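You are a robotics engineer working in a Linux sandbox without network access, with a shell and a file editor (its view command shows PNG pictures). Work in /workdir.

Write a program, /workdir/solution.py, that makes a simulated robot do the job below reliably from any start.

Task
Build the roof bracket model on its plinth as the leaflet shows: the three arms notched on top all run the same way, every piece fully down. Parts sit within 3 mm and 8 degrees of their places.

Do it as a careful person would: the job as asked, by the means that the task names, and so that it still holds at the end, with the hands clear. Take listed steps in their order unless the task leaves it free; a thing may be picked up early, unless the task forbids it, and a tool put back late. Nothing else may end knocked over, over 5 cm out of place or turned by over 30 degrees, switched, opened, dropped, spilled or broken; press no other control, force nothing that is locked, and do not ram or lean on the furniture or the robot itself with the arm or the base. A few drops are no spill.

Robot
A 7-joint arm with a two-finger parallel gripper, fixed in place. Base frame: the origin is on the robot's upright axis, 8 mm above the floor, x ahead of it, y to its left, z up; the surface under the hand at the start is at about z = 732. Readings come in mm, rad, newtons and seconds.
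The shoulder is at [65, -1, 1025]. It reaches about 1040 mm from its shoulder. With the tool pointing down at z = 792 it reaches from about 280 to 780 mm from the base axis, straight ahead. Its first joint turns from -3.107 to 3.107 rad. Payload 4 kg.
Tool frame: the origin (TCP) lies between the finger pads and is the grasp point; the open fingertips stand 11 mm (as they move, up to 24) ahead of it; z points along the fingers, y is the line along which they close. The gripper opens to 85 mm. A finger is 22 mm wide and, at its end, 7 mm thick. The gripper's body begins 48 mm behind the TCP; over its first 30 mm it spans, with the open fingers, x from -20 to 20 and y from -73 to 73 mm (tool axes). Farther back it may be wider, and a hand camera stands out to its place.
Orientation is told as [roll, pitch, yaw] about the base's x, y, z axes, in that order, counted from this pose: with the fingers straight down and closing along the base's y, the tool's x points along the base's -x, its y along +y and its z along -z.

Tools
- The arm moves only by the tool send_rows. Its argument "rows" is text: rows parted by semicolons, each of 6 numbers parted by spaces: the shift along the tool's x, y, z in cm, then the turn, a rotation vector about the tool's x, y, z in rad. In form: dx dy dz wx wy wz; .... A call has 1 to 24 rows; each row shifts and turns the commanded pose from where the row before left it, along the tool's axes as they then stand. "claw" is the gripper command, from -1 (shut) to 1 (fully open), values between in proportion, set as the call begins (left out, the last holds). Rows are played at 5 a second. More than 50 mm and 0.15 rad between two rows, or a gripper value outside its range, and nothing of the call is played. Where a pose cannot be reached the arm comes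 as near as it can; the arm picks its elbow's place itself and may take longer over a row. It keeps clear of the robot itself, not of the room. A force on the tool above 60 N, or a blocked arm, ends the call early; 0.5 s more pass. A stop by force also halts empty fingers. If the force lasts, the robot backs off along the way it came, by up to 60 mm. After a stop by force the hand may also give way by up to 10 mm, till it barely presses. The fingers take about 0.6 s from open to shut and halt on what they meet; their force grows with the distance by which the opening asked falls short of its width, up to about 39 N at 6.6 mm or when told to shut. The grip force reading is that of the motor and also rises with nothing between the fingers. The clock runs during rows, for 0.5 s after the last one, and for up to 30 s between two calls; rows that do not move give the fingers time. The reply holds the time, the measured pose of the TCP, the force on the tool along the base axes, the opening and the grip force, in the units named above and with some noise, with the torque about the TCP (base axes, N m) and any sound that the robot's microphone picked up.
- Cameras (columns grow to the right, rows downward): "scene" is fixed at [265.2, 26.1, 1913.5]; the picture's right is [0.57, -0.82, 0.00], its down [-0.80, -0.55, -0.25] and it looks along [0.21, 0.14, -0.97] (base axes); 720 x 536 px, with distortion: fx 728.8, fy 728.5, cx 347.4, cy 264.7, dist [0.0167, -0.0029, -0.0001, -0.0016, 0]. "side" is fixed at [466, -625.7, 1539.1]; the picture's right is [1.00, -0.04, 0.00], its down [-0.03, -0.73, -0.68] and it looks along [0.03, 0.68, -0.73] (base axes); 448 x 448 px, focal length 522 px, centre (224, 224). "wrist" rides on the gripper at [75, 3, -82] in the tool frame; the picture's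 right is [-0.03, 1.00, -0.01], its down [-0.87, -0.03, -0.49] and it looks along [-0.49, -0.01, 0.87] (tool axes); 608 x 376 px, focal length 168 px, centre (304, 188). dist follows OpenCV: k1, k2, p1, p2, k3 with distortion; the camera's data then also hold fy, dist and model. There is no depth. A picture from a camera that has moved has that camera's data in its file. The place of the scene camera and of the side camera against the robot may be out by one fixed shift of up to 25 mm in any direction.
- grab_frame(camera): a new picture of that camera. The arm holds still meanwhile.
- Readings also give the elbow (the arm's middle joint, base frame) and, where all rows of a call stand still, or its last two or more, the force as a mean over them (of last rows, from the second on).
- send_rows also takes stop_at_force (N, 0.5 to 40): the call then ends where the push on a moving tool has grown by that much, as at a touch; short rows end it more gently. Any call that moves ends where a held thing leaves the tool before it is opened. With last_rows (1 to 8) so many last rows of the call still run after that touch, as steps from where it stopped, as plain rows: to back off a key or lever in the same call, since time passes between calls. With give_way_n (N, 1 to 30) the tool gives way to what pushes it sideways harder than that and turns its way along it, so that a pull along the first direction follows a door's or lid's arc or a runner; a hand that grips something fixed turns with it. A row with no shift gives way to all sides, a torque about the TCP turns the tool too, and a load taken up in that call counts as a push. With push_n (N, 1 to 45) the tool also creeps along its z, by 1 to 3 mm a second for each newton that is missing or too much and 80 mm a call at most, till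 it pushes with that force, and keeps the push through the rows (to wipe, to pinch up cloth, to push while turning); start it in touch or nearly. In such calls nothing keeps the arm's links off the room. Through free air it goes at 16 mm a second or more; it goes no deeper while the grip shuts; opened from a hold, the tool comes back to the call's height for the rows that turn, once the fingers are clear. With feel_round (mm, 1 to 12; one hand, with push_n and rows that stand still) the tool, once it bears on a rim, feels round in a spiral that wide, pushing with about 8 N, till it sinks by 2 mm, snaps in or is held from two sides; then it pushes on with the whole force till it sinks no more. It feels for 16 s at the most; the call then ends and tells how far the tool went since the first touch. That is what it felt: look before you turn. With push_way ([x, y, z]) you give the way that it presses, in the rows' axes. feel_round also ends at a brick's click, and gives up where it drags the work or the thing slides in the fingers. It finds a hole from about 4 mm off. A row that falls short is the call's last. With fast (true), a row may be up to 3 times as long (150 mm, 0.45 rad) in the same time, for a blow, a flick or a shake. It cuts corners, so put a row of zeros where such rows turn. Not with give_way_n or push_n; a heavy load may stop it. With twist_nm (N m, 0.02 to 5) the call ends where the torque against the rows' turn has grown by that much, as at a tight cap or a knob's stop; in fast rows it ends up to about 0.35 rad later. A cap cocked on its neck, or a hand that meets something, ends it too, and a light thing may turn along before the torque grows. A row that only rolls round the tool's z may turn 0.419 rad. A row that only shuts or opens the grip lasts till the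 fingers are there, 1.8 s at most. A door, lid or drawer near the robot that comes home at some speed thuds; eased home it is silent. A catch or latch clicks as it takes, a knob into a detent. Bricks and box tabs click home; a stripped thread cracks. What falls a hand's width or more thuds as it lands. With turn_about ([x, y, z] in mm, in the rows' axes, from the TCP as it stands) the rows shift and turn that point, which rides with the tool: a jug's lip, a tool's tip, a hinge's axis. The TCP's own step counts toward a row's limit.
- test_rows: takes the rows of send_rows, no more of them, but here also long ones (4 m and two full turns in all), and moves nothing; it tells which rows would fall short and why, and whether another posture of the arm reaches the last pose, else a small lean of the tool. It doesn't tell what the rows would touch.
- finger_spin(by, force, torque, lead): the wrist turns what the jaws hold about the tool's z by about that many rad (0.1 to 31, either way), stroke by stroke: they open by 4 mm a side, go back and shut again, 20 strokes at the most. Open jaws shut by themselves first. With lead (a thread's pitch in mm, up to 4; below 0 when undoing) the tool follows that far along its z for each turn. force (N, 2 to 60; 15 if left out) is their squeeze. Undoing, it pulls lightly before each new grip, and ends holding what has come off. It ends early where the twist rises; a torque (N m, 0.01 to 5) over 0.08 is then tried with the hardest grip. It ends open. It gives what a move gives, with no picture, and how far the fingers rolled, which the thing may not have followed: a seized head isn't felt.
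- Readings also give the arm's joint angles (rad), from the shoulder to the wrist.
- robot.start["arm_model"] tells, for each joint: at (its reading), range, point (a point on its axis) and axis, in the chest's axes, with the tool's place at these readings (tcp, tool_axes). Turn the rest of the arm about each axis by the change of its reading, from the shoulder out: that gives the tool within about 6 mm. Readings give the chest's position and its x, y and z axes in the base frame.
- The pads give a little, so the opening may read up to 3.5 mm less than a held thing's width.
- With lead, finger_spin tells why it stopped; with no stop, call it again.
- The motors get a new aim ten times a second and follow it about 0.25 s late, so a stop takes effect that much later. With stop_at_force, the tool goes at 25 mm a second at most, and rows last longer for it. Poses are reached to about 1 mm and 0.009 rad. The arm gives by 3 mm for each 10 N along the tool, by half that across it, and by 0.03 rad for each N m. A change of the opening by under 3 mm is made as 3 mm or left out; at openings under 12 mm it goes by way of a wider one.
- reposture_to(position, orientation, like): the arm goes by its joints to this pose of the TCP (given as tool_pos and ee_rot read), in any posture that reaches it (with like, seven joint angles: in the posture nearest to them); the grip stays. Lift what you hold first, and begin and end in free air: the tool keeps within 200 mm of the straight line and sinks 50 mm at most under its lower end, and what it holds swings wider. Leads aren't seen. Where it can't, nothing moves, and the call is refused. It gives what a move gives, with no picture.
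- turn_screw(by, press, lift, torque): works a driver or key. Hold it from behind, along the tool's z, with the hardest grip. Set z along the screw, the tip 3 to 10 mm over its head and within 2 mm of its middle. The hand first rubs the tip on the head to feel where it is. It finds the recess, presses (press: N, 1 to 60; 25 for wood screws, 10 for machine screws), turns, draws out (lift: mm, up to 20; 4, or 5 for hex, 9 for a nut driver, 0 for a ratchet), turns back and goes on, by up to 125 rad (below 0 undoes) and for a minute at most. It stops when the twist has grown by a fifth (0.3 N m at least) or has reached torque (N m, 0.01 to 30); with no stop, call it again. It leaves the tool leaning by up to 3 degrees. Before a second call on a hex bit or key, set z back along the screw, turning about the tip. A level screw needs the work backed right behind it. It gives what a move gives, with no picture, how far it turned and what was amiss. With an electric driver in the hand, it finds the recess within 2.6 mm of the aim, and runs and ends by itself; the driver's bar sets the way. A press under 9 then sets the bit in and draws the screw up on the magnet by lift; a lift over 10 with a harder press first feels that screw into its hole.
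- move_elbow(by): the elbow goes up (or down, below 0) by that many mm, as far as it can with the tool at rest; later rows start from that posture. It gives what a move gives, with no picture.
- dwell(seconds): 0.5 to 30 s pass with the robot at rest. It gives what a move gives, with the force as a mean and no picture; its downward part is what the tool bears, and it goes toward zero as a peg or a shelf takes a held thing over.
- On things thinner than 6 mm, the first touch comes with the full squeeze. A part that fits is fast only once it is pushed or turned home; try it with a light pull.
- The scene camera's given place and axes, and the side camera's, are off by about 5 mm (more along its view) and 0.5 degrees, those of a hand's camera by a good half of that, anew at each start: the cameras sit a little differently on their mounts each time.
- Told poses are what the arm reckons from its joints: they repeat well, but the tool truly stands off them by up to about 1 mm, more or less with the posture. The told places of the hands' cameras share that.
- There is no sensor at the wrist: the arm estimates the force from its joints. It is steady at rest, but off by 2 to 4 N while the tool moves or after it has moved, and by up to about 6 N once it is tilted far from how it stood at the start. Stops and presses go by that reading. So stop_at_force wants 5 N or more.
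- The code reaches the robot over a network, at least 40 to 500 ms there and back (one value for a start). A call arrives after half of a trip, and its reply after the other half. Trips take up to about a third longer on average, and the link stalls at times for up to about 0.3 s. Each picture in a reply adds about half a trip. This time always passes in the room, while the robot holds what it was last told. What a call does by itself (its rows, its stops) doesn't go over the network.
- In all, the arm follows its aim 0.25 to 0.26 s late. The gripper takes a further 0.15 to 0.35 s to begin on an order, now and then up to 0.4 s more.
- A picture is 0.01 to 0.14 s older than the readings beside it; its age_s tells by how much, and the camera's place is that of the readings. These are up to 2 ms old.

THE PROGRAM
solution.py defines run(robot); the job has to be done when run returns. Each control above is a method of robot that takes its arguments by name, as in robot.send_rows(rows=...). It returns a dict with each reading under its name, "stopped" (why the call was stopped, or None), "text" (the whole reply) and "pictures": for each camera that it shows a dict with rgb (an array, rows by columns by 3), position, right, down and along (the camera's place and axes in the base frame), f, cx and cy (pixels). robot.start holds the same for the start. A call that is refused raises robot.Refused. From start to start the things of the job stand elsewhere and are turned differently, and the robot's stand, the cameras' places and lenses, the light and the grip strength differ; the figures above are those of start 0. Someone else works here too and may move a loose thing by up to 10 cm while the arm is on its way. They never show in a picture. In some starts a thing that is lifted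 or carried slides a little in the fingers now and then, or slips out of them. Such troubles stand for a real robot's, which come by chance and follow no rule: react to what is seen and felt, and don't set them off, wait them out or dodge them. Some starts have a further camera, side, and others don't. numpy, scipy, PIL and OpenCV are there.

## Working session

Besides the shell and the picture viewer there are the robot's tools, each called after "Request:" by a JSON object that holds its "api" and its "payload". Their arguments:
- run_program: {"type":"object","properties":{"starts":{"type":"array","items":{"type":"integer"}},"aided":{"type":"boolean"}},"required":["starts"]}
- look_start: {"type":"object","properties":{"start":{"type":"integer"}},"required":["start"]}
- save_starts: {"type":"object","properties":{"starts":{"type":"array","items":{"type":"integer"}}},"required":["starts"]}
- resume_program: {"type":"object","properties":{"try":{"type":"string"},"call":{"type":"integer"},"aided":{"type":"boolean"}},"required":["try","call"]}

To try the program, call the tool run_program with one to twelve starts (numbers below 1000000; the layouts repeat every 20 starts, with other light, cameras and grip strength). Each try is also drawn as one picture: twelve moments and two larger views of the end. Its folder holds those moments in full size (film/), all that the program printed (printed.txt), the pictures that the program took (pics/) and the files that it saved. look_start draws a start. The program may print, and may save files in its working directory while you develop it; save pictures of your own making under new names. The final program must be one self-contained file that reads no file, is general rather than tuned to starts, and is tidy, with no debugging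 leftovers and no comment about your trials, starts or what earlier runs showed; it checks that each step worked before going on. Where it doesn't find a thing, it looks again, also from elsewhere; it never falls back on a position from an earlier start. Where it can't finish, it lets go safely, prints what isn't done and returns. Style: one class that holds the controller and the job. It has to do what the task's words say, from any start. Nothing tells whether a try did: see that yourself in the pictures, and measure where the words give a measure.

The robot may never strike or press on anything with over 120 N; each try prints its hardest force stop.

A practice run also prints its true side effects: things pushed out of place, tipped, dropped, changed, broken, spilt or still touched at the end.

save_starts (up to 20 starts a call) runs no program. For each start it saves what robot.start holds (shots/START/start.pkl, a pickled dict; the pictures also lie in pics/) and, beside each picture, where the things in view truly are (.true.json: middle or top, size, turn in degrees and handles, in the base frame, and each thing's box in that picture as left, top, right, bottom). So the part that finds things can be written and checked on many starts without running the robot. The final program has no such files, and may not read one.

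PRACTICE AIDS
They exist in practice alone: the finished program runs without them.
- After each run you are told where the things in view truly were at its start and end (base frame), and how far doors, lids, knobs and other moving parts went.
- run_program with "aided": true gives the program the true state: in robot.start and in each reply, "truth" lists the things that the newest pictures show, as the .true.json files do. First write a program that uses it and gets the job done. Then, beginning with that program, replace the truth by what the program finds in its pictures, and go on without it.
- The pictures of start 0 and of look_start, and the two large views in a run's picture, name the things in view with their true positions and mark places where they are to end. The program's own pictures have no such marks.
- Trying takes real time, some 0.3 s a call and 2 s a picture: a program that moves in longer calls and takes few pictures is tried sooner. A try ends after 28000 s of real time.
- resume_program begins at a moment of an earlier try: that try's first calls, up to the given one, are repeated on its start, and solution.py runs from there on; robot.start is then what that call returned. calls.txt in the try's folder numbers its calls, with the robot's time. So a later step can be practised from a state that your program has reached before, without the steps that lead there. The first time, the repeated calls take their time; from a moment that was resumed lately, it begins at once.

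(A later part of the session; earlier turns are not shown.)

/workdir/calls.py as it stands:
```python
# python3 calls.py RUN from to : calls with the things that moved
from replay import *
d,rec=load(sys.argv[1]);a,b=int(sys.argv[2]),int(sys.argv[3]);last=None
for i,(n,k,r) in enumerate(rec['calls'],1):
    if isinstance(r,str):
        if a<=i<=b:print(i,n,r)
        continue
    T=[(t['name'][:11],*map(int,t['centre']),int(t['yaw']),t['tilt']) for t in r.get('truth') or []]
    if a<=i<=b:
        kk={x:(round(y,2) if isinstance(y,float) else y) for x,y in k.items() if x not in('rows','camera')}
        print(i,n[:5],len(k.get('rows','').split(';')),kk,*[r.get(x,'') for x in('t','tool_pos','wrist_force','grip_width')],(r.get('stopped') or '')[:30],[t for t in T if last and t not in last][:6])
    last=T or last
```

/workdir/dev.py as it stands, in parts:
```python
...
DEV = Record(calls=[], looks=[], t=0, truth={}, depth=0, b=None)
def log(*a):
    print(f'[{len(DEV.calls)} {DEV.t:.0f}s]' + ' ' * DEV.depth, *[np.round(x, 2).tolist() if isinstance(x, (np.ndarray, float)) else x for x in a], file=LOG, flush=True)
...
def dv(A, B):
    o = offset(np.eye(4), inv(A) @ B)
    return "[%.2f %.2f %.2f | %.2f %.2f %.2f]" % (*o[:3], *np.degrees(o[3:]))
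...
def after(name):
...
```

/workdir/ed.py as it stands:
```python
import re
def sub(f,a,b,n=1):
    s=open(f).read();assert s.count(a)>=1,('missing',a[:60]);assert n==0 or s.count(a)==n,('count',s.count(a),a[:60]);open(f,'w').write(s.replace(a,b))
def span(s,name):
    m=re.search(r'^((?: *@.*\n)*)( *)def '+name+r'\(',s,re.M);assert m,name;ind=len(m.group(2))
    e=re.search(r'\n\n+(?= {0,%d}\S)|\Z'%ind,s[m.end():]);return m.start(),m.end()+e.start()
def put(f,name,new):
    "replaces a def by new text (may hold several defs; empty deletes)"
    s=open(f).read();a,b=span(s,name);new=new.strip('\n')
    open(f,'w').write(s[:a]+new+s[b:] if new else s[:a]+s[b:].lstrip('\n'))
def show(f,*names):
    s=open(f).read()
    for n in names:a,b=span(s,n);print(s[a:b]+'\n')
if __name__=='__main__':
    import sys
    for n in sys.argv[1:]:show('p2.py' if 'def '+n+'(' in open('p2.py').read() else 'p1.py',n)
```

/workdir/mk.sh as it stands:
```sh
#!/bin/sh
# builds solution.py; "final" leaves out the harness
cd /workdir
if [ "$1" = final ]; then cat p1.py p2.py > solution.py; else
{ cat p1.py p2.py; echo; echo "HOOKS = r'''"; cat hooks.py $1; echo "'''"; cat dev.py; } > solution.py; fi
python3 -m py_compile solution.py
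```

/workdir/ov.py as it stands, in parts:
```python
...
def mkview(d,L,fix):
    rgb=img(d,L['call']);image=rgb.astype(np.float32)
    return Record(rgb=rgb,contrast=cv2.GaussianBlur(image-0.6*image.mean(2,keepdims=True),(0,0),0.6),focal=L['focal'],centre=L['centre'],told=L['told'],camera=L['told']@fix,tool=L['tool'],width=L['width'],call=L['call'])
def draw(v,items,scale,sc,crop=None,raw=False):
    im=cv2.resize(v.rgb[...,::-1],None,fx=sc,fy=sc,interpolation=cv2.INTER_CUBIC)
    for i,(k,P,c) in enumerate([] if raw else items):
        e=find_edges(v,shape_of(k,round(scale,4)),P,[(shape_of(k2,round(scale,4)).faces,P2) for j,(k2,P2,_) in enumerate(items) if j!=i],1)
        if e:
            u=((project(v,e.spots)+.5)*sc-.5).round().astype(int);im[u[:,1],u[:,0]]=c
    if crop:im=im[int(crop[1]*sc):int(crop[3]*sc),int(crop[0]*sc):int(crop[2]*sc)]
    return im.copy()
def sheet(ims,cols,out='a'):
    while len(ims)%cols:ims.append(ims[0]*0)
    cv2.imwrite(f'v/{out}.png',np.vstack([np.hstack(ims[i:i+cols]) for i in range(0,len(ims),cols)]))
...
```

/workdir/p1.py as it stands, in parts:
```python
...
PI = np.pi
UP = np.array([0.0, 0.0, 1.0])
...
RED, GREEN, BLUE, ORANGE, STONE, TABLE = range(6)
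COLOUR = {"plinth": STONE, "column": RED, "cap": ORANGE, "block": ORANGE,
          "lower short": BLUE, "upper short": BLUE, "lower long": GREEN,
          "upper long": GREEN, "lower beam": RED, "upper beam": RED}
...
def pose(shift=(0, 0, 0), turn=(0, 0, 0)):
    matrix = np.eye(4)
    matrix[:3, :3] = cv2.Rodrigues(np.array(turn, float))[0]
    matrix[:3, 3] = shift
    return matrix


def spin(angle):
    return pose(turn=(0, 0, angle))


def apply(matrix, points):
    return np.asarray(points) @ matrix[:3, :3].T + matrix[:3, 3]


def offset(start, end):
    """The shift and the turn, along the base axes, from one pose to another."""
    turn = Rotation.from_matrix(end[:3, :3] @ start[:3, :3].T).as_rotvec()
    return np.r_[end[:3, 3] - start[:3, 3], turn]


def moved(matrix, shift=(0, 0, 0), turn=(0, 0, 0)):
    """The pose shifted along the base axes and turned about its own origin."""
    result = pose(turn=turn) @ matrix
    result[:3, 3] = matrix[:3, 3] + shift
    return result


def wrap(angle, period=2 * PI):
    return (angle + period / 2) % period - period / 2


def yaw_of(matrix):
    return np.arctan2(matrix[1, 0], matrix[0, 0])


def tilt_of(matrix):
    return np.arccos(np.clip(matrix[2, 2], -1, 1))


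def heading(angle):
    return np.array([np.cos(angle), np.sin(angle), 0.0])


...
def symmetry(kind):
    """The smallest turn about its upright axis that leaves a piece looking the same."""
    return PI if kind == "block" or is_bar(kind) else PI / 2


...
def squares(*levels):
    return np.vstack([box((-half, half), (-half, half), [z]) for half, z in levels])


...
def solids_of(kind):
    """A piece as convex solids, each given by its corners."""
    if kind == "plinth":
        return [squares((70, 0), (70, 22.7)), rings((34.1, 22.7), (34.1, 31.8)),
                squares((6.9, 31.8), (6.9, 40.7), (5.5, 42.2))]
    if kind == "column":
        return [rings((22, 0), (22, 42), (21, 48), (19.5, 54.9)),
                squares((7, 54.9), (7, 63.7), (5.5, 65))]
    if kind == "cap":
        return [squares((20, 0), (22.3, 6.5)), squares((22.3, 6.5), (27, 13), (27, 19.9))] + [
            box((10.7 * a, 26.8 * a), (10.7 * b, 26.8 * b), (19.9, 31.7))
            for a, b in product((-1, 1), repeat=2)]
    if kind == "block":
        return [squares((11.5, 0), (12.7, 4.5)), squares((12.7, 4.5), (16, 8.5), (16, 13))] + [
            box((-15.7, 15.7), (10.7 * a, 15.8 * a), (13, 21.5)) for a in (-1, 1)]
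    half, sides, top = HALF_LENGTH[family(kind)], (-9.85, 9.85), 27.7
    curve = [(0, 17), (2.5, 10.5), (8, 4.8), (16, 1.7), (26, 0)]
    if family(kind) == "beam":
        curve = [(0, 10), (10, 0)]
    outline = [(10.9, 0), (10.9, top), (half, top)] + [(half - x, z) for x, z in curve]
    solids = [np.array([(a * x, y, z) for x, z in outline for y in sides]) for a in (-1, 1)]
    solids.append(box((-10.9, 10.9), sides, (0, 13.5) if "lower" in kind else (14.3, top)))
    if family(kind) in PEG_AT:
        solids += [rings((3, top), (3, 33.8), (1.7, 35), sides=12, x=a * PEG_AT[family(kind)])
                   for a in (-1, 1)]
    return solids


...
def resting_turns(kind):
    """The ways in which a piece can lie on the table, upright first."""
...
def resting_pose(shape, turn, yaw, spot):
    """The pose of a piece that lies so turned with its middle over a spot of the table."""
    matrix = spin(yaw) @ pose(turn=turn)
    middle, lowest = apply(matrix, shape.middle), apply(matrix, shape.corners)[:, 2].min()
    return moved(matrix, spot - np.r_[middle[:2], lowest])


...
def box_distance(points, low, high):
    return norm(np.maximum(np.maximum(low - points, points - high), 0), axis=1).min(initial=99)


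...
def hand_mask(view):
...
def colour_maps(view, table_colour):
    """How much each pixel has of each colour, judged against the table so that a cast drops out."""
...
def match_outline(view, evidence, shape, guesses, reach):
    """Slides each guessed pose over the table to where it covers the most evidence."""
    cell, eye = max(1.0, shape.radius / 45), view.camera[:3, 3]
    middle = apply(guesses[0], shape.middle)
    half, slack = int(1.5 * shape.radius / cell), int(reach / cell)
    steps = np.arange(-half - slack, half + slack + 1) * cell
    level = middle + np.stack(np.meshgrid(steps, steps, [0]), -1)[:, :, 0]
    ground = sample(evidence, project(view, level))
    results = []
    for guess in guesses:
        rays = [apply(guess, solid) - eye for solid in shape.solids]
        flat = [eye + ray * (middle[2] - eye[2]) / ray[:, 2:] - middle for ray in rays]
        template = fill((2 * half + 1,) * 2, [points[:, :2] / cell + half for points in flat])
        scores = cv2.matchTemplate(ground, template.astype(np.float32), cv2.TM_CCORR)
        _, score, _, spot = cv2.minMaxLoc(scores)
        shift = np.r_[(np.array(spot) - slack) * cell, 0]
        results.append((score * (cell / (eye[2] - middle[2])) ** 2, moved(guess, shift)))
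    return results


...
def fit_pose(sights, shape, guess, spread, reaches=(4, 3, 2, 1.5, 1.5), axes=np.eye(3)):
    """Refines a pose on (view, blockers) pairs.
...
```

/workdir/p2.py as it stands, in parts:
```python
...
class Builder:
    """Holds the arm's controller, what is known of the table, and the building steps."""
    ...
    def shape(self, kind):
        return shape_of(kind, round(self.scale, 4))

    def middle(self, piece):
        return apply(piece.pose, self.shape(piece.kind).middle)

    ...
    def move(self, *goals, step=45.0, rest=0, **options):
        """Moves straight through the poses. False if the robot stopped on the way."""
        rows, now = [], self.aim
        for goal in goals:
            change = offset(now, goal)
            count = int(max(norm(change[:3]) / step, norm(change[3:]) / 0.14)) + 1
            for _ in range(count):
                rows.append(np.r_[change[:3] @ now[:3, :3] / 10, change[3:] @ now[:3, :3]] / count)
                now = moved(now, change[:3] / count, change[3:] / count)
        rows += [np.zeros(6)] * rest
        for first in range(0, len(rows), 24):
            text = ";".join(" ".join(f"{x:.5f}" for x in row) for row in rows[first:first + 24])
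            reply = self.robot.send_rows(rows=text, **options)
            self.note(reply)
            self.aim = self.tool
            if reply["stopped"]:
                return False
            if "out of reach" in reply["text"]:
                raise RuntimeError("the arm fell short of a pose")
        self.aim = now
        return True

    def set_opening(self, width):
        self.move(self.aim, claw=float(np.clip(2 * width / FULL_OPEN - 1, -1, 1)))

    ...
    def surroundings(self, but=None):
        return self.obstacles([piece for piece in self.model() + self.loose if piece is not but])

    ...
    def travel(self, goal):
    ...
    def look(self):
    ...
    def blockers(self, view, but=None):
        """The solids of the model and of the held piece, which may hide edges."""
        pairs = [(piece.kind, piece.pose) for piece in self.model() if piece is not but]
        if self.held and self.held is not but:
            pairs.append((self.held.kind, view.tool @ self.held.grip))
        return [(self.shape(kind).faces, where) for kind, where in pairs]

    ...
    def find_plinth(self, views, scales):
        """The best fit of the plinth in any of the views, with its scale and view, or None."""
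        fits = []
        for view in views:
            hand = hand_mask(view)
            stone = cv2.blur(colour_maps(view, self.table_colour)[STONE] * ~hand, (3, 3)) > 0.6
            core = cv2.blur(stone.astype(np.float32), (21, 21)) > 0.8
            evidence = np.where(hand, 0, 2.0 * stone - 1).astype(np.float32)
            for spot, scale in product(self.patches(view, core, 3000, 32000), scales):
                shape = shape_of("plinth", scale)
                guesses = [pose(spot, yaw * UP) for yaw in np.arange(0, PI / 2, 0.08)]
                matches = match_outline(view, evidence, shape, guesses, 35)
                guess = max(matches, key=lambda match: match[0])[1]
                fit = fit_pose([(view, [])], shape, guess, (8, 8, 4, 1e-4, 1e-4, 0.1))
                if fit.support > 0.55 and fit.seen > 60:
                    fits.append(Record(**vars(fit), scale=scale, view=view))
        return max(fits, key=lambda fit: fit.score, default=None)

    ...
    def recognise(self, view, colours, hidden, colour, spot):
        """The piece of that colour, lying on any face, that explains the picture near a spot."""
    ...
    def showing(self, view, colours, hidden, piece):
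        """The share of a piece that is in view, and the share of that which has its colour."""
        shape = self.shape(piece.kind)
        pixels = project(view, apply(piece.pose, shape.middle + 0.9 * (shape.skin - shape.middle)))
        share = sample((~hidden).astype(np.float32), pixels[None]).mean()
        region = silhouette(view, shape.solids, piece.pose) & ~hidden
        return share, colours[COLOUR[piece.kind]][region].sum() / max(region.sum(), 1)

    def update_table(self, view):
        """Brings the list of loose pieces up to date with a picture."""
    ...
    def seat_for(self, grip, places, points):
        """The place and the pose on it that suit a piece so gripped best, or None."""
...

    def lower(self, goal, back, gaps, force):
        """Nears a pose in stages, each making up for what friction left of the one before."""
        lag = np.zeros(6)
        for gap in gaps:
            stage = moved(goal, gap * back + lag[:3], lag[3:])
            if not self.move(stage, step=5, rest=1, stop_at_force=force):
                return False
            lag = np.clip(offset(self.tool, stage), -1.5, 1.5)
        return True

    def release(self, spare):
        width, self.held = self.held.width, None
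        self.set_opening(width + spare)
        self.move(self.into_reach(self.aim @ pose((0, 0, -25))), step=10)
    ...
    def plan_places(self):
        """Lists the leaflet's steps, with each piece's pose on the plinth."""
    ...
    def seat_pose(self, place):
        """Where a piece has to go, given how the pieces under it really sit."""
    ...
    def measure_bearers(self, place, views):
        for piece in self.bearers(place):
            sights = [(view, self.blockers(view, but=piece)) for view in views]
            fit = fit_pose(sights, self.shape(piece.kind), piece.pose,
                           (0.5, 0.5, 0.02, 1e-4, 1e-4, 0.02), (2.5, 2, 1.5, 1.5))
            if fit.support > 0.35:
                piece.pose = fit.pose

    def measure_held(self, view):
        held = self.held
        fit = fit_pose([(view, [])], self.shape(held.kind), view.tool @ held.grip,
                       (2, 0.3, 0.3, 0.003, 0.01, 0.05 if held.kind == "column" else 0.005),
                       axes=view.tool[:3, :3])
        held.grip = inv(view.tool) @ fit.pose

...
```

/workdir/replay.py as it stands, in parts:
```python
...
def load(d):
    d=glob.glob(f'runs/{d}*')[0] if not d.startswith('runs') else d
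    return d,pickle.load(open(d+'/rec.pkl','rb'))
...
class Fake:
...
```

```bash
cd /workdir && cut -d' ' -f3- runs/013_start0/log.txt | sed 's/\.0\([],]\)/\1/g; s/,//g; s/cmd//; s/err//'
```

```text
raise_elbow
arrive  [0 0 0]  [0.1 0.37 0.4] [3 4 -0]
dwell  [0 0 0]  [-0.17 -0.06 0.1] [3 4 -0]
dwell  [0 0 0]  [-0.17 -0.06 0.2] [3 4 -0]
dwell  [0 0 0]  [-0.17 -0.06 0.2] [3 4 -0]
dwell  [0 0 0]  [-0.26 -0.03 0.2] [3 4 -0]
still  [0 0 0]  [-0.17 -0.06 0.2] [3 4 -0]
still  [0 0 0]  [-0.26 -0.03 0.2] [3 4 -0]
still  [0 0 0]  [-0.17 -0.06 0.2] [3 4 -0]
ax1  [-0 0.3 0]  [-0.17 -0.36 0.2] [3 4 -0]
ax1  [-0 0.6 0]  [-0.46 0.29 0] [3 4 -0]
ax1  [-0 0.9 0]  [-0.4 -0.13 0.1] [3 4 -0]
ax1  [-0 1.2 0]  [-0.4 -0.43 0] [3 4 -0]
ax1  [-0 1.5 0]  [0.28 0.83 0.2] [3 4 -0]
ax1  [-0 1.8 0]  [0.21 0.34 0.2] [3 4 -0]
ax1  [-0 2.1 0]  [0.21 0.04 0.2] [3 4 -0]
ax1  [-0 2.4 0]  [0.21 -0.26 0.2] [3 4 -0]
ax1  [-0 2.1 0]  [0.21 0.04 0.2] [3 4 -0]
ax1  [-0 1.8 0]  [0.21 0.34 0.2] [3 4 -0]
ax1  [-0 1.5 0]  [0.21 0.64 0.2] [3 4 -0]
ax1  [-0 1.2 0]  [0.58 0.49 0.1] [3 4 -0]
ax1  [-0 0.9 0]  [0.72 0.31 0] [3 4 -0]
ax1  [-0 0.6 0]  [0.72 0.61 0.1] [3 4 -0]
ax1  [-0 0.3 0]  [-0.3 0.43 0.1] [3 4 -0]
ax1  [0 0 0]  [0.08 -0.26 0.2] [3 4 -0]
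ax1  [0 -0.3 0]  [-0.01 0.07 0.1] [3 4 -0]
ax1  [0 -0.6 0]  [0.02 0.47 0.1] [3 4 -0]
ax0  [0.3 -0.6 0]  [-0.28 0.47 0.1] [3 4 -0]
ax0  [0.6 -0.6 0]  [0.57 -0.17 0.1] [3 4 -0]
ax0  [0.9 -0.6 0]  [0.18 -0.13 0] [3 4 -0]
ax0  [1.2 -0.6 0]  [-0.12 -0.13 0] [3 4 -0]
ax0  [1.5 -0.6 0]  [-0.42 -0.13 0] [3 4 -0]
ax0  [1.8 -0.6 0]  [0.3 0.03 0] [3 4 -0]
ax0  [2.1 -0.6 0]  [-0 0.03 0] [3 4 -0]
ax0  [2.4 -0.6 0]  [-0.3 0.03 0] [3 4 -0]
ax0  [2.1 -0.6 0]  [-0 0.03 0] [3 4 -0]
ax0  [1.8 -0.6 0]  [0.3 0.03 0] [3 4 -0]
ax0  [1.5 -0.6 0]  [0.69 -0 0] [3 4 -0]
ax0  [1.2 -0.6 0]  [-0.13 -0.45 0.1] [3 4 -0]
ax0  [0.9 -0.6 0]  [0.2 -0.35 0.1] [3 4 -0]
ax0  [0.6 -0.6 0]  [0.5 -0.35 0.1] [3 4 -0]
ax0  [0.3 -0.6 0]  [0.8 -0.35 0.1] [3 4 -0]
ax0  [0 -0.6 0]  [0.15 -0.64 -0.1] [3 4 -0]
ax0  [-0.3 -0.6 0]  [0.29 0.37 0.2] [3 4 -0]
ax0  [-0.6 -0.6 0]  [0.55 0.28 0.3] [3 4 -0]
ax2  [-0.6 -0.6 0.3]  [0.64 0.25 0] [3 4 -0]
ax2  [-0.6 -0.6 0.6]  [0.55 0.28 -0.3] [3 4 -0]
ax2  [-0.6 -0.6 0.9]  [-0.43 0.21 0.3] [3 4 -0]
ax2  [-0.6 -0.6 1.2]  [-0.4 0.31 -0.1] [3 4 -0]
ax2  [-0.6 -0.6 1.5]  [-0.4 0.31 -0.3] [3 4 -0]
ax2  [-0.6 -0.6 1.8]  [-0.34 0.18 0.3] [3 4 -0]
ax2  [-0.6 -0.6 2.1]  [-0.34 0.18 0] [3 4 -0]
ax2  [-0.6 -0.6 2.4]  [-0.34 0.18 -0.3] [3 4 -0]
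ax2  [-0.6 -0.6 2.1]  [-0.34 0.18 0] [3 4 -0]
ax2  [-0.6 -0.6 1.8]  [-0.34 0.18 0.3] [3 4 -0]
ax2  [-0.6 -0.6 1.5]  [-0.34 0.18 0.6] [3 4 -0]
ax2  [-0.6 -0.6 1.2]  [0.77 0.31 -0.1] [3 4 -0]
ax2  [-0.6 -0.6 0.9]  [0.68 0.34 0.3] [3 4 -0]
ax2  [-0.6 -0.6 0.6]  [0.68 0.34 0.6] [3 4 -0]
ax2  [-0.6 -0.6 0.3]  [0.43 0.54 -0.3] [3 4 -0]
ax2  [-0.6 -0.6 0]  [0.43 0.54 0.1] [3 4 -0]
ax2  [-0.6 -0.6 -0.3]  [0.43 0.54 0.4] [3 4 -0]
ax2  [-0.6 -0.6 -0.6]  [0.64 0.25 -0.2] [3 4 -0]
from (30 0 0)  [0 0 30]  [-0.04 -0 -0.1] [4 2 -0]
down  [0 0 12]  [-0.32 0.1 -0.2] [3 4 -0]
down  [0 0 9]  [0.25 0.21 -0.3] [3 4 -0]
down  [0 0 6]  [-0.07 0.22 -0.3] [3 4 -0]
down  [0 0 3]  [0.06 0.28 -0.3] [3 4 -0]
down  [0 0 0]  [0.19 0.34 -0.5] [3 4 -0]
from (-30 0 0)  [0 0 30]  [0.43 -0.17 -1.5] [2 6 -0]
down  [0 0 12]  [0.53 0.11 -1.1] [3 4 -0]
down  [0 0 9]  [0.32 0.4 -1.6] [3 4 -0]
down  [0 0 6]  [-0.25 0.29 -1.1] [3 4 -0]
down  [0 0 3]  [-0.07 0.22 -1.3] [3 4 -0]
down  [0 0 0]  [0.09 0.06 -1.4] [3 4 -0]
from (0 30 0)  [0 0 30]  [0.24 -0.11 -1.7] [4 3 -0]
down  [0 0 12]  [0.51 -0.53 -1.5] [2 4 -0]
down  [0 0 9]  [0.34 -0.14 -1.8] [2 4 -0]
down  [0 0 6]  [-0.04 -0 -2.1] [2 4 -0]
down  [0 0 3]  [0.24 -0.11 -2.2] [2 4 -0]
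down  [0 0 0]  [0.24 -0.11 -1.8] [2 4 -0]
from (0 -30 0)  [0 0 30]  [0.37 -0.05 -2.7] [1 3 -1]
down  [0 0 12]  [0.21 -0.2 -2.3] [2 4 -1]
down  [0 0 9]  [0.1 -0.48 -2.2] [2 4 -1]
down  [0 0 6]  [-0.07 -0.1 -2.7] [2 4 -1]
down  [0 0 3]  [0.15 -0.07 -2.8] [2 4 -1]
down  [0 0 0]  [0.11 -0.17 -2.9] [2 4 -1]
END cpu 0.14 looks 0
```

```bash
cd /workdir && python3 - <<'E'
from replay import *
import numpy as np,collections,re
d,rec=load('013')
for i,(n,k,r) in enumerate(rec['calls'],1):
    if i in(1,2,3,64,65,66,71,72,73,78,79,80,85,86,87):print(i,n,k.get('rows','')[-52:],r['tool_pos'],r['ee_rot'],r['text'].split('\n')[12:])
d,rec=load('012')
print(collections.Counter(re.sub(r'[-\d.]+','#',' '.join(r['text'].split('\n')[12:]))[:150] for n,k,r in rec['calls'] if n=='send_rows'))
E
cat > e2.py <<'E'
@after('move')
def _(b, *a, **k):
    r = yield
    if r: log('ERR', offset(b.aim, b.tool)[:3], np.round(offset(b.aim, b.tool)[3:] * 1000))
E
./mk.sh e2.py; time python3 replay.py 012; grep ERR /tmp/rlog.txt | awk 'NR%12==0' | tr -d ' ' | paste - - 
```

```text
1 send_rows 2458;0.00000 0.00000 0.00000 0.00000 0.00000 0.00000 [454.4, 143.4, 949.2] [0.002, 0.002, -2.494] []
2 move_elbow  [454.3, 143.9, 949.4] [0.002, 0.002, -2.492] []
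3 send_rows 0041;0.00000 0.00000 0.00000 0.00000 0.00000 0.00000 [454.7, 144.4, 950.4] [-0.004, -0.003, -2.492] []
64 send_rows 0.00000 -0.00000 0.03000 0.00000 0.00000 0.00000 [454.9, 143.7, 949.2] [-0.004, -0.003, -2.492] []
65 send_rows 2.94106 0.84697 -3.06000 0.00000 -0.00000 0.00000 [482.6, 154.7, 980.2] [-0.004, -0.003, -2.492] []
66 send_rows -2.86601 -0.88656 -0.00000 0.00000 -0.00000 0.00000 [454.7, 144.0, 979.9] [-0.004, -0.001, -2.492] []
71 send_rows 000;0.00000 -0.00000 0.07500 0.00000 0.00000 0.00000 [454.8, 144.4, 949.5] [-0.004, -0.003, -2.492] []
72 send_rows -2.86601 -0.88656 -3.00000 0.00000 -0.00000 0.00000 [426.9, 133.6, 980.1] [-0.003, 0.0, -2.493] []
73 send_rows 2.86601 0.88656 0.00000 0.00000 -0.00000 0.00000 [455.2, 144.0, 978.5] [-0.004, -0.005, -2.492] []
78 send_rows 000;0.00000 -0.00000 0.07500 0.00000 0.00000 0.00000 [454.8, 144.1, 948.6] [-0.004, -0.003, -2.492] []
79 send_rows 0.88656 -2.86601 -3.00000 0.00000 -0.00000 0.00000 [444.2, 172.3, 979.0] [-0.002, -0.002, -2.492] []
80 send_rows -0.88656 2.86601 -0.00000 0.00000 -0.00000 0.00000 [455.0, 144.0, 978.3] [-0.005, -0.002, -2.492] []
85 send_rows 000;0.00000 -0.00000 0.07500 0.00000 0.00000 0.00000 [455.0, 144.0, 948.2] [-0.003, -0.003, -2.492] []
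86 send_rows -0.88656 2.86601 -3.00000 0.00000 -0.00000 0.00000 [465.2, 115.3, 978.2] [-0.003, -0.002, -2.492] []
87 send_rows 0.88656 -2.86601 0.00000 0.00000 -0.00000 0.00000 [455.1, 144.1, 977.3] [-0.002, -0.003, -2.493] []
Counter({'': 326, 'chest axes: [[#, #, #], [#, #, #], [#, #, #]]': 87, "stopped in row #: the force on the tool changed by as much as was asked; the commanded pose now lies on the row's line, as far along as the tool got": 14})
Setback: the block stuck 4 mm above its seat.
Setback: the block stuck 3 mm above its seat.
Setback: the block stuck 3 mm above its seat.
Missing: []
[2128s]ERR[-0.14,-0.61,0.0][4.0,-3.0,-5.0]	[4386s]ERR[-0.09,-0.39,0.69][-4.0,-0.0,-2.0]
[65148s]ERR[0.08,0.63,-0.27][2.0,2.0,3.0]	[86208s]ERR[0.91,1.42,-0.06][1.0,3.0,-1.0]
[103243s]ERR[-0.29,0.31,-0.93][2.0,2.0,-5.0]	[119268s]ERR[0.51,-0.24,0.9][0.0,0.0,-2.0]
[135293s]ERR[-0.02,0.1,0.01][2.0,2.0,-0.0]	[151319s]ERR[0.0,0.0,0.1][0.0,0.0,0.0]
[166343s]ERR[0.34,-0.67,-0.26][5.0,-3.0,5.0]	[182367s]ERR[0.59,0.15,0.48][-6.0,-1.0,2.0]
[197387s]ERR[-0.75,1.06,-0.15][-6.0,-0.0,5.0]	[212410s]ERR[-0.21,-0.27,0.43][-1.0,-2.0,-3.0]
[228438s]ERR[-0.3,-0.13,0.29][1.0,-3.0,-1.0]	[243459s]ERR[-0.64,-0.7,-0.45][0.0,-1.0,4.0]
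[259484s]ERR[-0.53,-1.03,-0.36][3.0,-1.0,-5.0]	[275511s]ERR[0.12,-0.03,0.79][0.0,-0.0,1.0]
[290533s]ERR[0.15,0.11,0.81][-4.0,-2.0,-1.0]	[306559s]ERR[0.0,0.0,0.1][1.0,-2.0,-0.0]
[321584s]ERR[0.18,0.18,-1.29][0.0,-5.0,0.0]	[337610s]ERR[-0.01,-0.39,0.83][-4.0,-1.0,2.0]
[352631s]ERR[-0.28,-0.53,0.19][1.0,-7.0,-1.0]	[367658s]ERR[0.01,-1.2,0.94][-2.0,-10.0,5.0]
[382681s]ERR[-0.15,0.59,1.16][-4.0,-0.0,1.0]	[398710s]ERR[-0.32,0.59,0.59][-3.0,-1.0,-3.0]
[413734s]ERR[0.0,0.0,0.0][0.0,0.0,0.0]	[428754s]ERR[0.36,-0.42,0.25][4.0,-3.0,-3.0]
[443777s]ERR[0.25,-0.67,-0.38][5.0,0.0,3.0]	[458798s]ERR[1.45,-2.34,2.42][-0.0,3.0,-1.0]
[474828s]ERR[0.75,0.68,0.21][-4.0,0.0,6.0]	[490852s]ERR[-1.01,1.76,0.61][2.0,-2.0,5.0]
[505876s]ERR[-0.05,-0.12,-0.45][0.0,-5.0,-6.0]	[521902s]ERR[-0.8,-0.6,-0.1][0.0,0.0,0.0]
[536928s]ERR[-1.35,0.18,-1.22][-0.0,-3.0,-2.0]	
real	1m3.839s
user	1m4.025s
sys	0m0.148s
```

```bash
cd /workdir
python3 - <<'E'
from ed import *
put('p2.py','lower','''
    def lower(self, goal, back, gaps, force):
        """Nears a pose in stages, making up for the arm's mean error over the stages so far."""
        lags = [offset(self.tool, self.aim)]
        for gap in gaps:
            lag = np.clip(np.mean(lags, axis=0), -4, 4)
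            stage = moved(goal, gap * back + lag[:3], lag[3:])
            step = max(1.0, norm(offset(self.aim, stage)[:3]) / 6)
            if not self.move(stage, step=step, stop_at_force=force):
                return False
            lags.append(offset(self.tool, stage))
        return True
''')
E
cat > e3.py <<'E'
_put = Builder.put_on
def exp(b, places):
    if b.held.kind != 'block': return _put(b, places)
    place, turn = b.seat_for(b.held, places, b.surroundings())
    goal = lambda: b.seat_pose(place) @ spin(turn) @ inv(b.held.grip)
    b.travel(moved(goal(), 32 * UP) @ pose((-35, 0, 0)))
    v = b.look(); b.measure_held(v); b.measure_bearers(place, [v])
    rng = np.random.default_rng(1)
    for r in (0.8, 1.4, 2.0):
      for entry in (0.3, 1.8, 3.3) * 3:
        b.move(moved(goal(), 28 * UP)); b.lower(goal(), UP, (18, 14), 7)
        v = b.look(); b.measure_held(v); b.measure_bearers(place, [v])
        g = goal(); b.lower(moved(g, r * heading(rng.uniform(0, 6.28))), UP, (11, 8.5, 7 * b.scale - entry), 7)
        P = b.tool @ b.held.grip; seat = b.seat_pose(place) @ spin(turn)
        tip = max(t['tilt'] for t in DEV.truth if 'short' in t['name'])
        held, b.held = b.held, None
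        b.set_opening(held.width + 8)
        t = min((t for t in DEV.truth if 'bearing' in t['name']), key=lambda t: norm(t['centre'] - P[:3, 3]))
        log('RES', r, entry, dv(seat, P), 'tip', tip, '->', np.round(t['centre'] - apply(seat, (0, 0, 10.4)), 1), 'yaw', round(np.degrees(wrap(np.radians(t['yaw']) - yaw_of(seat), PI))), 'tilt', t['tilt'])
        if norm(t['centre'] - P[:3, 3]) > 25: raise KeyError
        W = moved(seat, t['centre'] - apply(seat, (0, 0, 10.4)))
        b.move(W @ inv(held.grip), step=2); b.set_opening(0)
        b.held = held
        b.move(moved(b.aim, 12 * UP), step=2)
    raise KeyError
Builder.put_on = exp
E
cat > t2.py <<'E'
# offline: state before a look -> Builder
from ov import *
exec(open('p2.py').read())
def at(run,call,when='before'):
    d,rec=load(run);L=min(rec['looks'],key=lambda L:abs(L['call']-call));S=L[when]
    if S['leaflet'] is None or L['who'][0]=='survey' or L['who'][1]=='survey':S=dict(next(x for x in rec['looks'] if x['before']['loose'])['before'],loose=[])
    b=Builder(Fake(d,rec));b.scale,b.table,b.camera_fix,b.table_colour,b.leaflet=S['scale'],S['table'],S['fix'],S['colour'],S['leaflet']
    b.plinth=Record(**S['model'][0]);b.plan_places()
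    for p in S['model'][1:]:
        min((q for q in b.places if q.kind==p['kind']),key=lambda q:norm((b.plinth.pose@q.pose-p['pose'])[:3,3])).piece=Record(**p)
    b.loose=[Record(**p,range=400,view=None,support=0) for p in S['loose']]
    b.held=S['held'] and Record(**S['held'],width=L['width']);b.tool=b.aim=L['tool'];b.width=L['width'];b.mount=inv(L['tool'])@L['told']
    return b,mkview(d,L,S['fix']),L
E
python3 - <<'E'
from t2 import *
import t2,time
b,v,L=at('012',42)
C,H=colour_maps(v,b.table_colour),hand_mask(v)
p=[p for p in b.loose if p.kind=='column'][0];print(b.showing(v,C,H,p))
f0=t2.fit_pose
def f(s,sh,g,*a):
    r=f0(s,sh,g,*a);print(sh.radius.round(),round(tilt_of(g),1),g[:2,3].round(),round(np.degrees(yaw_of(g))),'->',r.pose[:2,3].round(1),round(np.degrees(yaw_of(r.pose))),round(r.support,2));return r
t2.fit_pose=f
r=b.recognise(v,C,H,RED,p.pose[:3,3]);print(r and r.kind)
t2.fit_pose=f0
r0=b.recognise
def rr(*a):
    t=time.time();r=r0(*a);print(a[3],a[4].round(),r and (r.kind,round(r.support,2)),round(time.time()-t,1));return r
b.recognise=rr;b.update_table(v)
f=f0([(v,[])],b.shape('column'),p.pose,(5, 5, 0.3, 0.002, 0.002, 0.3))
sheet([draw(v,[('column',f.pose,(255,255,0))],b.scale,8,(265,125,335,200),raw) for raw in(0,1)],2)
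E
```

```text
(np.float32(1.0), np.float64(0.6454932773236147))
118.0 0.0 [236.  84.] 107 -> [236.1  83. ] 108 0.1
118.0 0.0 [231.  84.] 103 -> [230.5  84.4] 103 0.08
118.0 0.0 [286.  84.] 88 -> [286.5  83.1] 87 0.09
118.0 0.0 [281.  84.] 80 -> [280.4  84.4] 81 0.07
118.0 0.0 [286.  84.] 88 -> [286.5  83.3] 87 0.09
118.0 0.0 [221.  84.] 142 -> [220.6  84.1] 141 0.1
118.0 0.0 [221.  84.] 142 -> [220.6  84.1] 141 0.1
118.0 0.0 [281.  84.] 80 -> [280.1  84.4] 81 0.09
118.0 0.0 [221.  84.] 134 -> [220.7  84. ] 134 0.07
118.0 0.0 [221.  84.] 134 -> [220.7  84. ] 134 0.07
None
0 [289. 152. 732.] None 0.5
1 [254. 339. 732.] ('lower long', np.float64(0.93)) 0.3
2 [379. 287. 732.] ('lower short', np.float64(0.79)) 0.2
```

View /workdir/v/a.png

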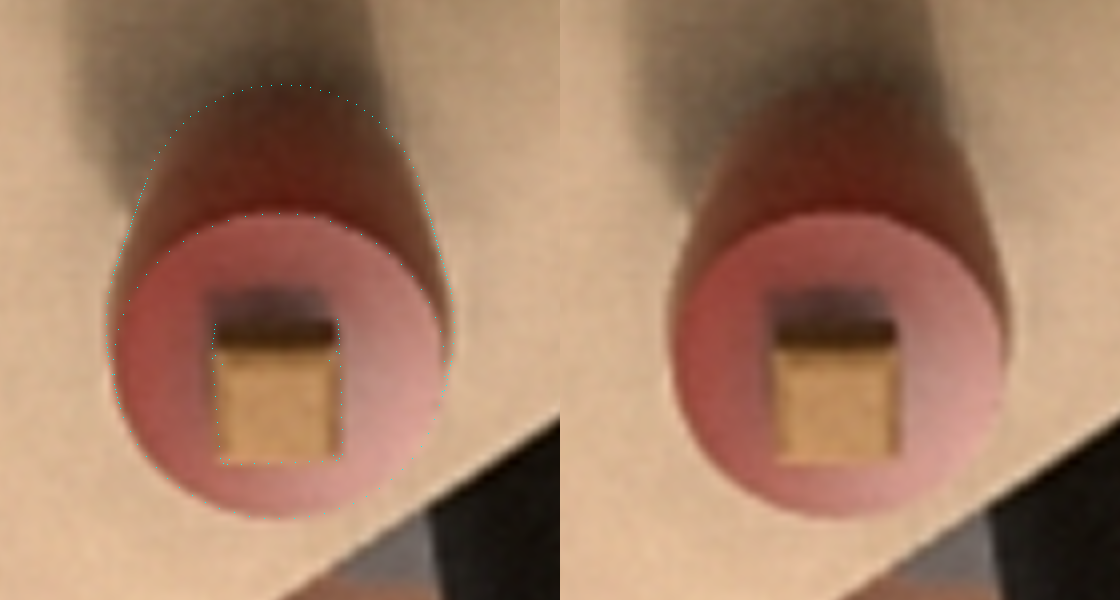

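```bash
cd /workdir && python3 - <<'E'
from ed import *
sub('p1.py','squares((6.9, 31.8), (6.9, 40.7), (5.5, 42.2))','squares((6.9, 31.8), (6.9, 41))')
sub('p1.py','squares((7, 54.9), (7, 63.7), (5.5, 65))','squares((6.9, 54.9), (6.9, 64))')
sub('p1.py','''        results.append((score * (cell / (eye[2] - middle[2])) ** 2, moved(guess, shift)))
''','''        results.append(Record(pose=moved(guess, shift), fill=score / template.sum(),
                              cover=score * (cell / (eye[2] - middle[2])) ** 2))
''')
sub('p2.py','max(matches, key=lambda match: match[0])[1]','max(matches, key=lambda match: match.cover).pose')
put('p2.py','recognise','''
    def outline_guesses(self, view, evidence, kind, spot):
        """The likeliest poses of a kind of piece, lying on any face, that cover a spot."""
        shape, guesses = self.shape(kind), []
        for turn in resting_turns(kind):
            period = symmetry(kind) if norm(turn) in (0, PI) else 2 * PI
            count = int(period / min(0.27, 8 / shape.radius)) + 1
            poses = [resting_pose(shape, turn, period * i / count, spot) for i in range(count)]
            matches = match_outline(view, evidence, shape, poses, 10 + shape.radius / 2)
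            covers = np.array([match.cover for match in matches])
            peaks = (covers >= np.roll(covers, 1)) & (covers >= np.roll(covers, -1))
            peaks |= kind == "column" and not any(turn)
            for match in [matches[i] for i in np.argsort(-covers) if peaks[i]][:7]:
                near = apply(inv(match.pose), [spot + 10 * UP])
                if match.fill > 0.2 and box_distance(near, shape.low, shape.high) < 25:
                    guesses.append(Record(**vars(match), kind=kind, tipped=any(turn)))
        most = max([guess.cover for guess in guesses], default=0)
        return [guess for guess in guesses if guess.cover > (0.85 if guess.tipped else 0.6) * most]

    def recognise(self, view, colours, hidden, colour, spot):
        """The piece of that colour that explains the picture best near a spot, or None."""
        evidence = (np.maximum(2 * colours[colour], 0.7 * colours[:STONE].max(0)) - 1) * ~hidden
        sights, pieces = [(view, self.blockers(view))], []
        for kind in [kind for kind in COLOUR if COLOUR[kind] == colour]:
            for guess in self.outline_guesses(view, evidence, kind, spot):
                fit = fit_pose(sights, self.shape(kind), guess.pose,
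                               (5, 5, 0.3, 0.002, 0.002, 0.3), (3, 2, 1.5, 1.5))
                if fit.support > 0.52:
                    guess.pose, guess.support = fit.pose, fit.support
                    pieces.append(Record(**vars(guess), view=view,
                                         range=norm(spot - view.camera[:3, 3])))
        most = max([piece.cover for piece in pieces], default=1)
        return max(pieces, default=None,
                   key=lambda piece: piece.support + 0.5 * piece.cover / most - 0.06 * piece.tipped)
''')
E
./mk.sh e3.py
```

```text
(no output)
```

Request:
{"api": "run_program", "payload": {"starts": [0], "aided": true}}

```text
start 0: the program ran to its end; ended at 990 s after 634 calls; force stops 0; side effects: none; picture: runs/014_start0/film.png
truly, at the start (base frame, mm): stone plinth middle [481.0, 167.0, 752.0], turned -66.0 degrees; model column middle [288.0, 152.0, 763.0], turned -90.0 degrees; large cap block middle [696.0, -135.0, 748.0], turned -39.0 degrees; lower short arm middle [378.0, 287.0, 749.0], turned -83.0 degrees; upper short arm middle [523.0, -52.0, 749.0], turned 49.0 degrees; small bearing block middle [185.0, 462.0, 743.0], turned 165.0 degrees; small bearing block middle [285.0, 470.0, 743.0], turned -44.0 degrees; small bearing block middle [415.0, 394.0, 743.0], turned 163.0 degrees; small bearing block middle [482.0, 454.0, 743.0], turned -100.0 degrees; lower long arm middle [253.0, 339.0, 749.0], turned -127.0 degrees; upper long arm middle [774.0, 67.0, 749.0], turned -140.0 degrees; small bearing block middle [881.0, 134.0, 743.0], turned 130.0 degrees; small bearing block middle [547.0, 65.0, 743.0], turned -18.0 degrees; small bearing block middle [674.0, 59.0, 743.0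], turned -89.0 degrees; small bearing block middle [763.0, -68.0, 743.0], turned -86.0 degrees; lower roof beam middle [507.0, 673.0, 746.0], turned 113.0 degrees
truly, at the end (base frame, mm): stone plinth middle [481.0, 167.0, 752.0], turned -66.0 degrees; model column middle [481.0, 166.0, 794.0], turned -62.0 degrees; large cap block middle [617.0, 254.0, 777.0], turned -150.0 degrees; lower short arm middle [598.0, 243.0, 759.0], turned 30.0 degrees; upper short arm middle [597.0, 241.0, 749.0], turned -60.0 degrees; small bearing block middle [185.0, 462.0, 743.0], turned 165.0 degrees; small bearing block middle [285.0, 470.0, 743.0], turned -44.0 degrees; small bearing block middle [599.0, 307.0, 748.0], turned -97.0 degrees; small bearing block middle [482.0, 454.0, 743.0], turned -100.0 degrees; lower long arm middle [253.0, 339.0, 749.0], turned -127.0 degrees; upper long arm middle [774.0, 67.0, 749.0], turned -140.0 degrees; small bearing block middle [881.0, 134.0, 743.0], turned 130.0 degrees; small bearing block middle [636.0, 220.0, 747.0], turned 123.0 degrees; small bearing block middle [569.0, 215.0, 743.0], turned 21.0 degrees; small bearing block middle [763.0, -68.0, 743.0], turned -86.0 degrees; lower roof beam middle [507.0, 673.0, 746.0], turned 113.0 degrees
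Setback: the block slipped out of the fingers.
Setback: the block slipped out of the fingers.
st recent call last):
  File "solution.py", line 1415, in run
    b.run()
    ~~~~~^^
  File "solution.py", line 1259, in run
    self.advance()
    ~~~~~~~~~~~~^^
  File "solution.py", line 1249, in advance
    self.put_on(places)
    ~~~~~~~~~~~^^^^^^^^
  File "<string>", line 59, in exp
KeyError
```

```bash
cd /workdir; grep -E "RES|not picked" runs/014_start0/log.txt | cut -d' ' -f3-
```

```text
RES 0.8 0.3 [0.87 -0.20 5.80 | 0.06 -0.05 0.30] tip 0 -> [-0.1, -0.2, 0.6] yaw -1 tilt 0
RES 0.8 1.8 [-0.92 0.01 5.32 | 0.13 -0.18 0.39] tip 1 -> [-0.1, -0.4, 0.6] yaw 3 tilt 0
RES 0.8 3.3 [-0.98 -0.99 2.63 | -0.27 -0.25 -0.04] tip 0 -> [-0.1, 1.0, 0.6] yaw 2 tilt 0
RES 0.8 0.3 [-0.46 0.67 6.67 | 0.03 -0.24 0.08] tip 0 -> [0.2, 0.5, 0.6] yaw 2 tilt 0
RES 0.8 1.8 [-0.79 -0.89 5.25 | 0.03 0.02 -0.23] tip 0 -> [-0.6, -0.1, 0.6] yaw 3 tilt 0
RES 0.8 3.3 [1.21 -0.24 2.92 | 0.05 -0.06 0.10] tip 0 -> [-0.4, 0.4, 0.6] yaw 0 tilt 0
RES 0.8 0.3 [0.43 0.41 6.45 | 0.05 -0.25 -0.29] tip 0 -> [-0.8, -0.7, 0.6] yaw 0 tilt 0
RES 0.8 1.8 [0.79 -1.07 5.35 | -0.34 0.04 0.07] tip 0 -> [-1.0, 0.2, 0.6] yaw -4 tilt 0
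RES 0.8 3.3 [0.62 -0.02 3.07 | 0.18 -0.03 0.07] tip 0 -> [-0.4, -0.4, 0.6] yaw -2 tilt 0
RES 1.4 0.3 [-2.00 0.55 6.23 | 0.07 0.11 0.16] tip 0 -> [5.3, 2.6, 4.6] yaw 2 tilt 27
RES 1.4 1.8 [-0.87 1.69 6.88 | 0.18 0.39 0.03] tip 5 -> [-0.4, -1.3, 0.6] yaw -4 tilt 0
RES 1.4 3.3 [1.60 -0.09 3.79 | -0.10 0.37 0.02] tip 0 -> [-1.1, -0.2, 0.6] yaw 2 tilt 0
RES 1.4 0.3 [-0.47 -1.33 6.31 | -0.20 -0.22 0.26] tip 0 -> [0.7, -2.2, 0.6] yaw 7 tilt 0
RES 1.4 1.8 [0.59 1.25 4.50 | -0.21 0.06 -0.06] tip 0 -> [-0.6, -1.6, 0.6] yaw -1 tilt 0
RES 1.4 3.3 [-0.72 -1.46 4.09 | -0.10 0.07 0.04] tip 1 -> [0.4, 0.0, 0.6] yaw 4 tilt 0
RES 1.4 0.3 [0.39 -0.89 6.17 | -0.16 0.05 -0.25] tip 0 -> [0.2, -0.0, 0.6] yaw 9 tilt 0
RES 1.4 1.8 [-1.68 -0.56 4.86 | 0.35 -0.08 -0.43] tip 0 -> [0.3, -0.1, 0.6] yaw 9 tilt 0
RES 1.4 3.3 [-0.37 -1.33 4.39 | -0.05 0.02 -0.02] tip 2 -> [-0.9, -0.8, 0.6] yaw 8 tilt 0
RES 2.0 0.3 [-1.10 -1.63 5.93 | -0.05 -0.02 0.11] tip 0 -> [-0.7, -0.5, 0.6] yaw 8 tilt 0
RES 2.0 1.8 [-0.86 -1.46 4.65 | 0.01 -0.00 -0.29] tip 0 -> [-0.4, -0.3, 0.6] yaw 10 tilt 0
RES 2.0 3.3 [0.60 1.55 4.80 | -0.16 0.12 0.26] tip 1 -> [2.4, -6.5, 3.6] yaw 23 tilt 27
RES 0.8 0.3 [-0.84 0.35 6.21 | 0.11 0.22 0.20] tip 0 -> [0.4, -0.4, 0.6] yaw -2 tilt 0
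RES 0.8 1.8 [0.20 -0.40 5.18 | -0.22 0.01 -0.07] tip 0 -> [0.4, -0.4, 0.6] yaw -1 tilt 0
RES 0.8 3.3 [1.22 -0.01 3.27 | 0.01 0.09 -0.23] tip 0 -> [0.3, 0.6, 0.6] yaw 0 tilt 0
RES 0.8 0.3 [0.82 -0.03 5.48 | 0.02 0.14 0.29] tip 0 -> [0.2, 0.7, 0.6] yaw -1 tilt 0
RES 0.8 1.8 [-0.30 1.17 4.69 | 0.01 0.16 0.40] tip 0 -> [0.2, 1.3, 0.6] yaw -1 tilt 0
RES 0.8 3.3 [-0.25 0.49 3.56 | 0.01 0.26 -0.17] tip 0 -> [-0.3, -0.5, 0.6] yaw 0 tilt 0
RES 0.8 0.3 [-0.10 -0.45 6.77 | 0.01 -0.13 0.12] tip 0 -> [0.1, 0.4, 0.6] yaw 0 tilt 0
RES 0.8 1.8 [-0.25 0.94 5.54 | 0.01 -0.13 0.15] tip 0 -> [0.4, -0.4, 0.6] yaw 1 tilt 0
RES 0.8 3.3 [-0.29 -0.13 2.95 | 0.01 -0.12 -0.25] tip 0 -> [-0.2, -0.5, 0.6] yaw 1 tilt 0
RES 1.4 0.3 [1.02 -0.33 6.74 | 0.01 0.10 -0.17] tip 0 -> [0.2, -0.2, 0.6] yaw 0 tilt 0
RES 1.4 1.8 [-0.22 -0.90 4.53 | 0.13 -0.19 0.12] tip 0 -> [0.1, -0.6, 0.6] yaw 0 tilt 0
RES 1.4 3.3 [-0.25 0.94 4.52 | -0.39 -0.32 -0.22] tip 2 -> [-1.1, -0.3, 0.6] yaw -1 tilt 0
RES 1.4 0.3 [0.55 1.64 6.69 | 0.12 -0.21 0.13] tip 0 -> [-0.9, -0.5, 0.6] yaw 7 tilt 0
RES 1.4 1.8 [-0.95 -0.96 5.34 | -0.40 -0.03 -0.08] tip 0 -> [-0.3, -0.8, 0.6] yaw 1 tilt 0
RES 1.4 3.3 [0.02 1.73 3.09 | 0.11 0.16 -0.35] tip 0 -> [-0.4, 0.3, 0.6] yaw -1 tilt 0
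RES 1.4 0.3 [-0.38 1.01 6.15 | -0.40 -0.17 0.08] tip 0 -> [-0.1, 0.3, 0.6] yaw 2 tilt 0
RES 1.4 1.8 [0.73 0.74 5.02 | 0.10 0.20 0.10] tip 0 -> [-0.3, -0.0, 0.6] yaw 0 tilt 0
RES 1.4 3.3 [-0.31 0.66 2.78 | 0.09 0.39 0.24] tip 0 -> [-0.2, -0.4, 0.6] yaw 0 tilt 0
RES 2.0 0.3 [1.99 0.98 6.43 | 0.20 0.01 0.05] tip 0 -> [-0.1, -0.1, 0.6] yaw 4 tilt 0
RES 2.0 1.8 [1.54 1.76 5.75 | 0.08 -0.11 -0.11] tip 2 -> [-0.3, -0.1, 0.6] yaw -5 tilt 0
RES 2.0 3.3 [0.37 -1.20 4.31 | -0.44 0.04 -0.08] tip 8 -> [-0.1, -2.0, 0.6] yaw -1 tilt 0
RES 2.0 0.3 [0.52 1.23 5.48 | 0.13 0.18 -0.34] tip 0 -> [-1.2, 0.1, 0.6] yaw -3 tilt 0
RES 0.8 0.3 [1.46 -0.91 5.15 | 0.01 -0.07 0.16] tip 58 -> [50.5, 23.8, -127.4] yaw -12 tilt 180
```

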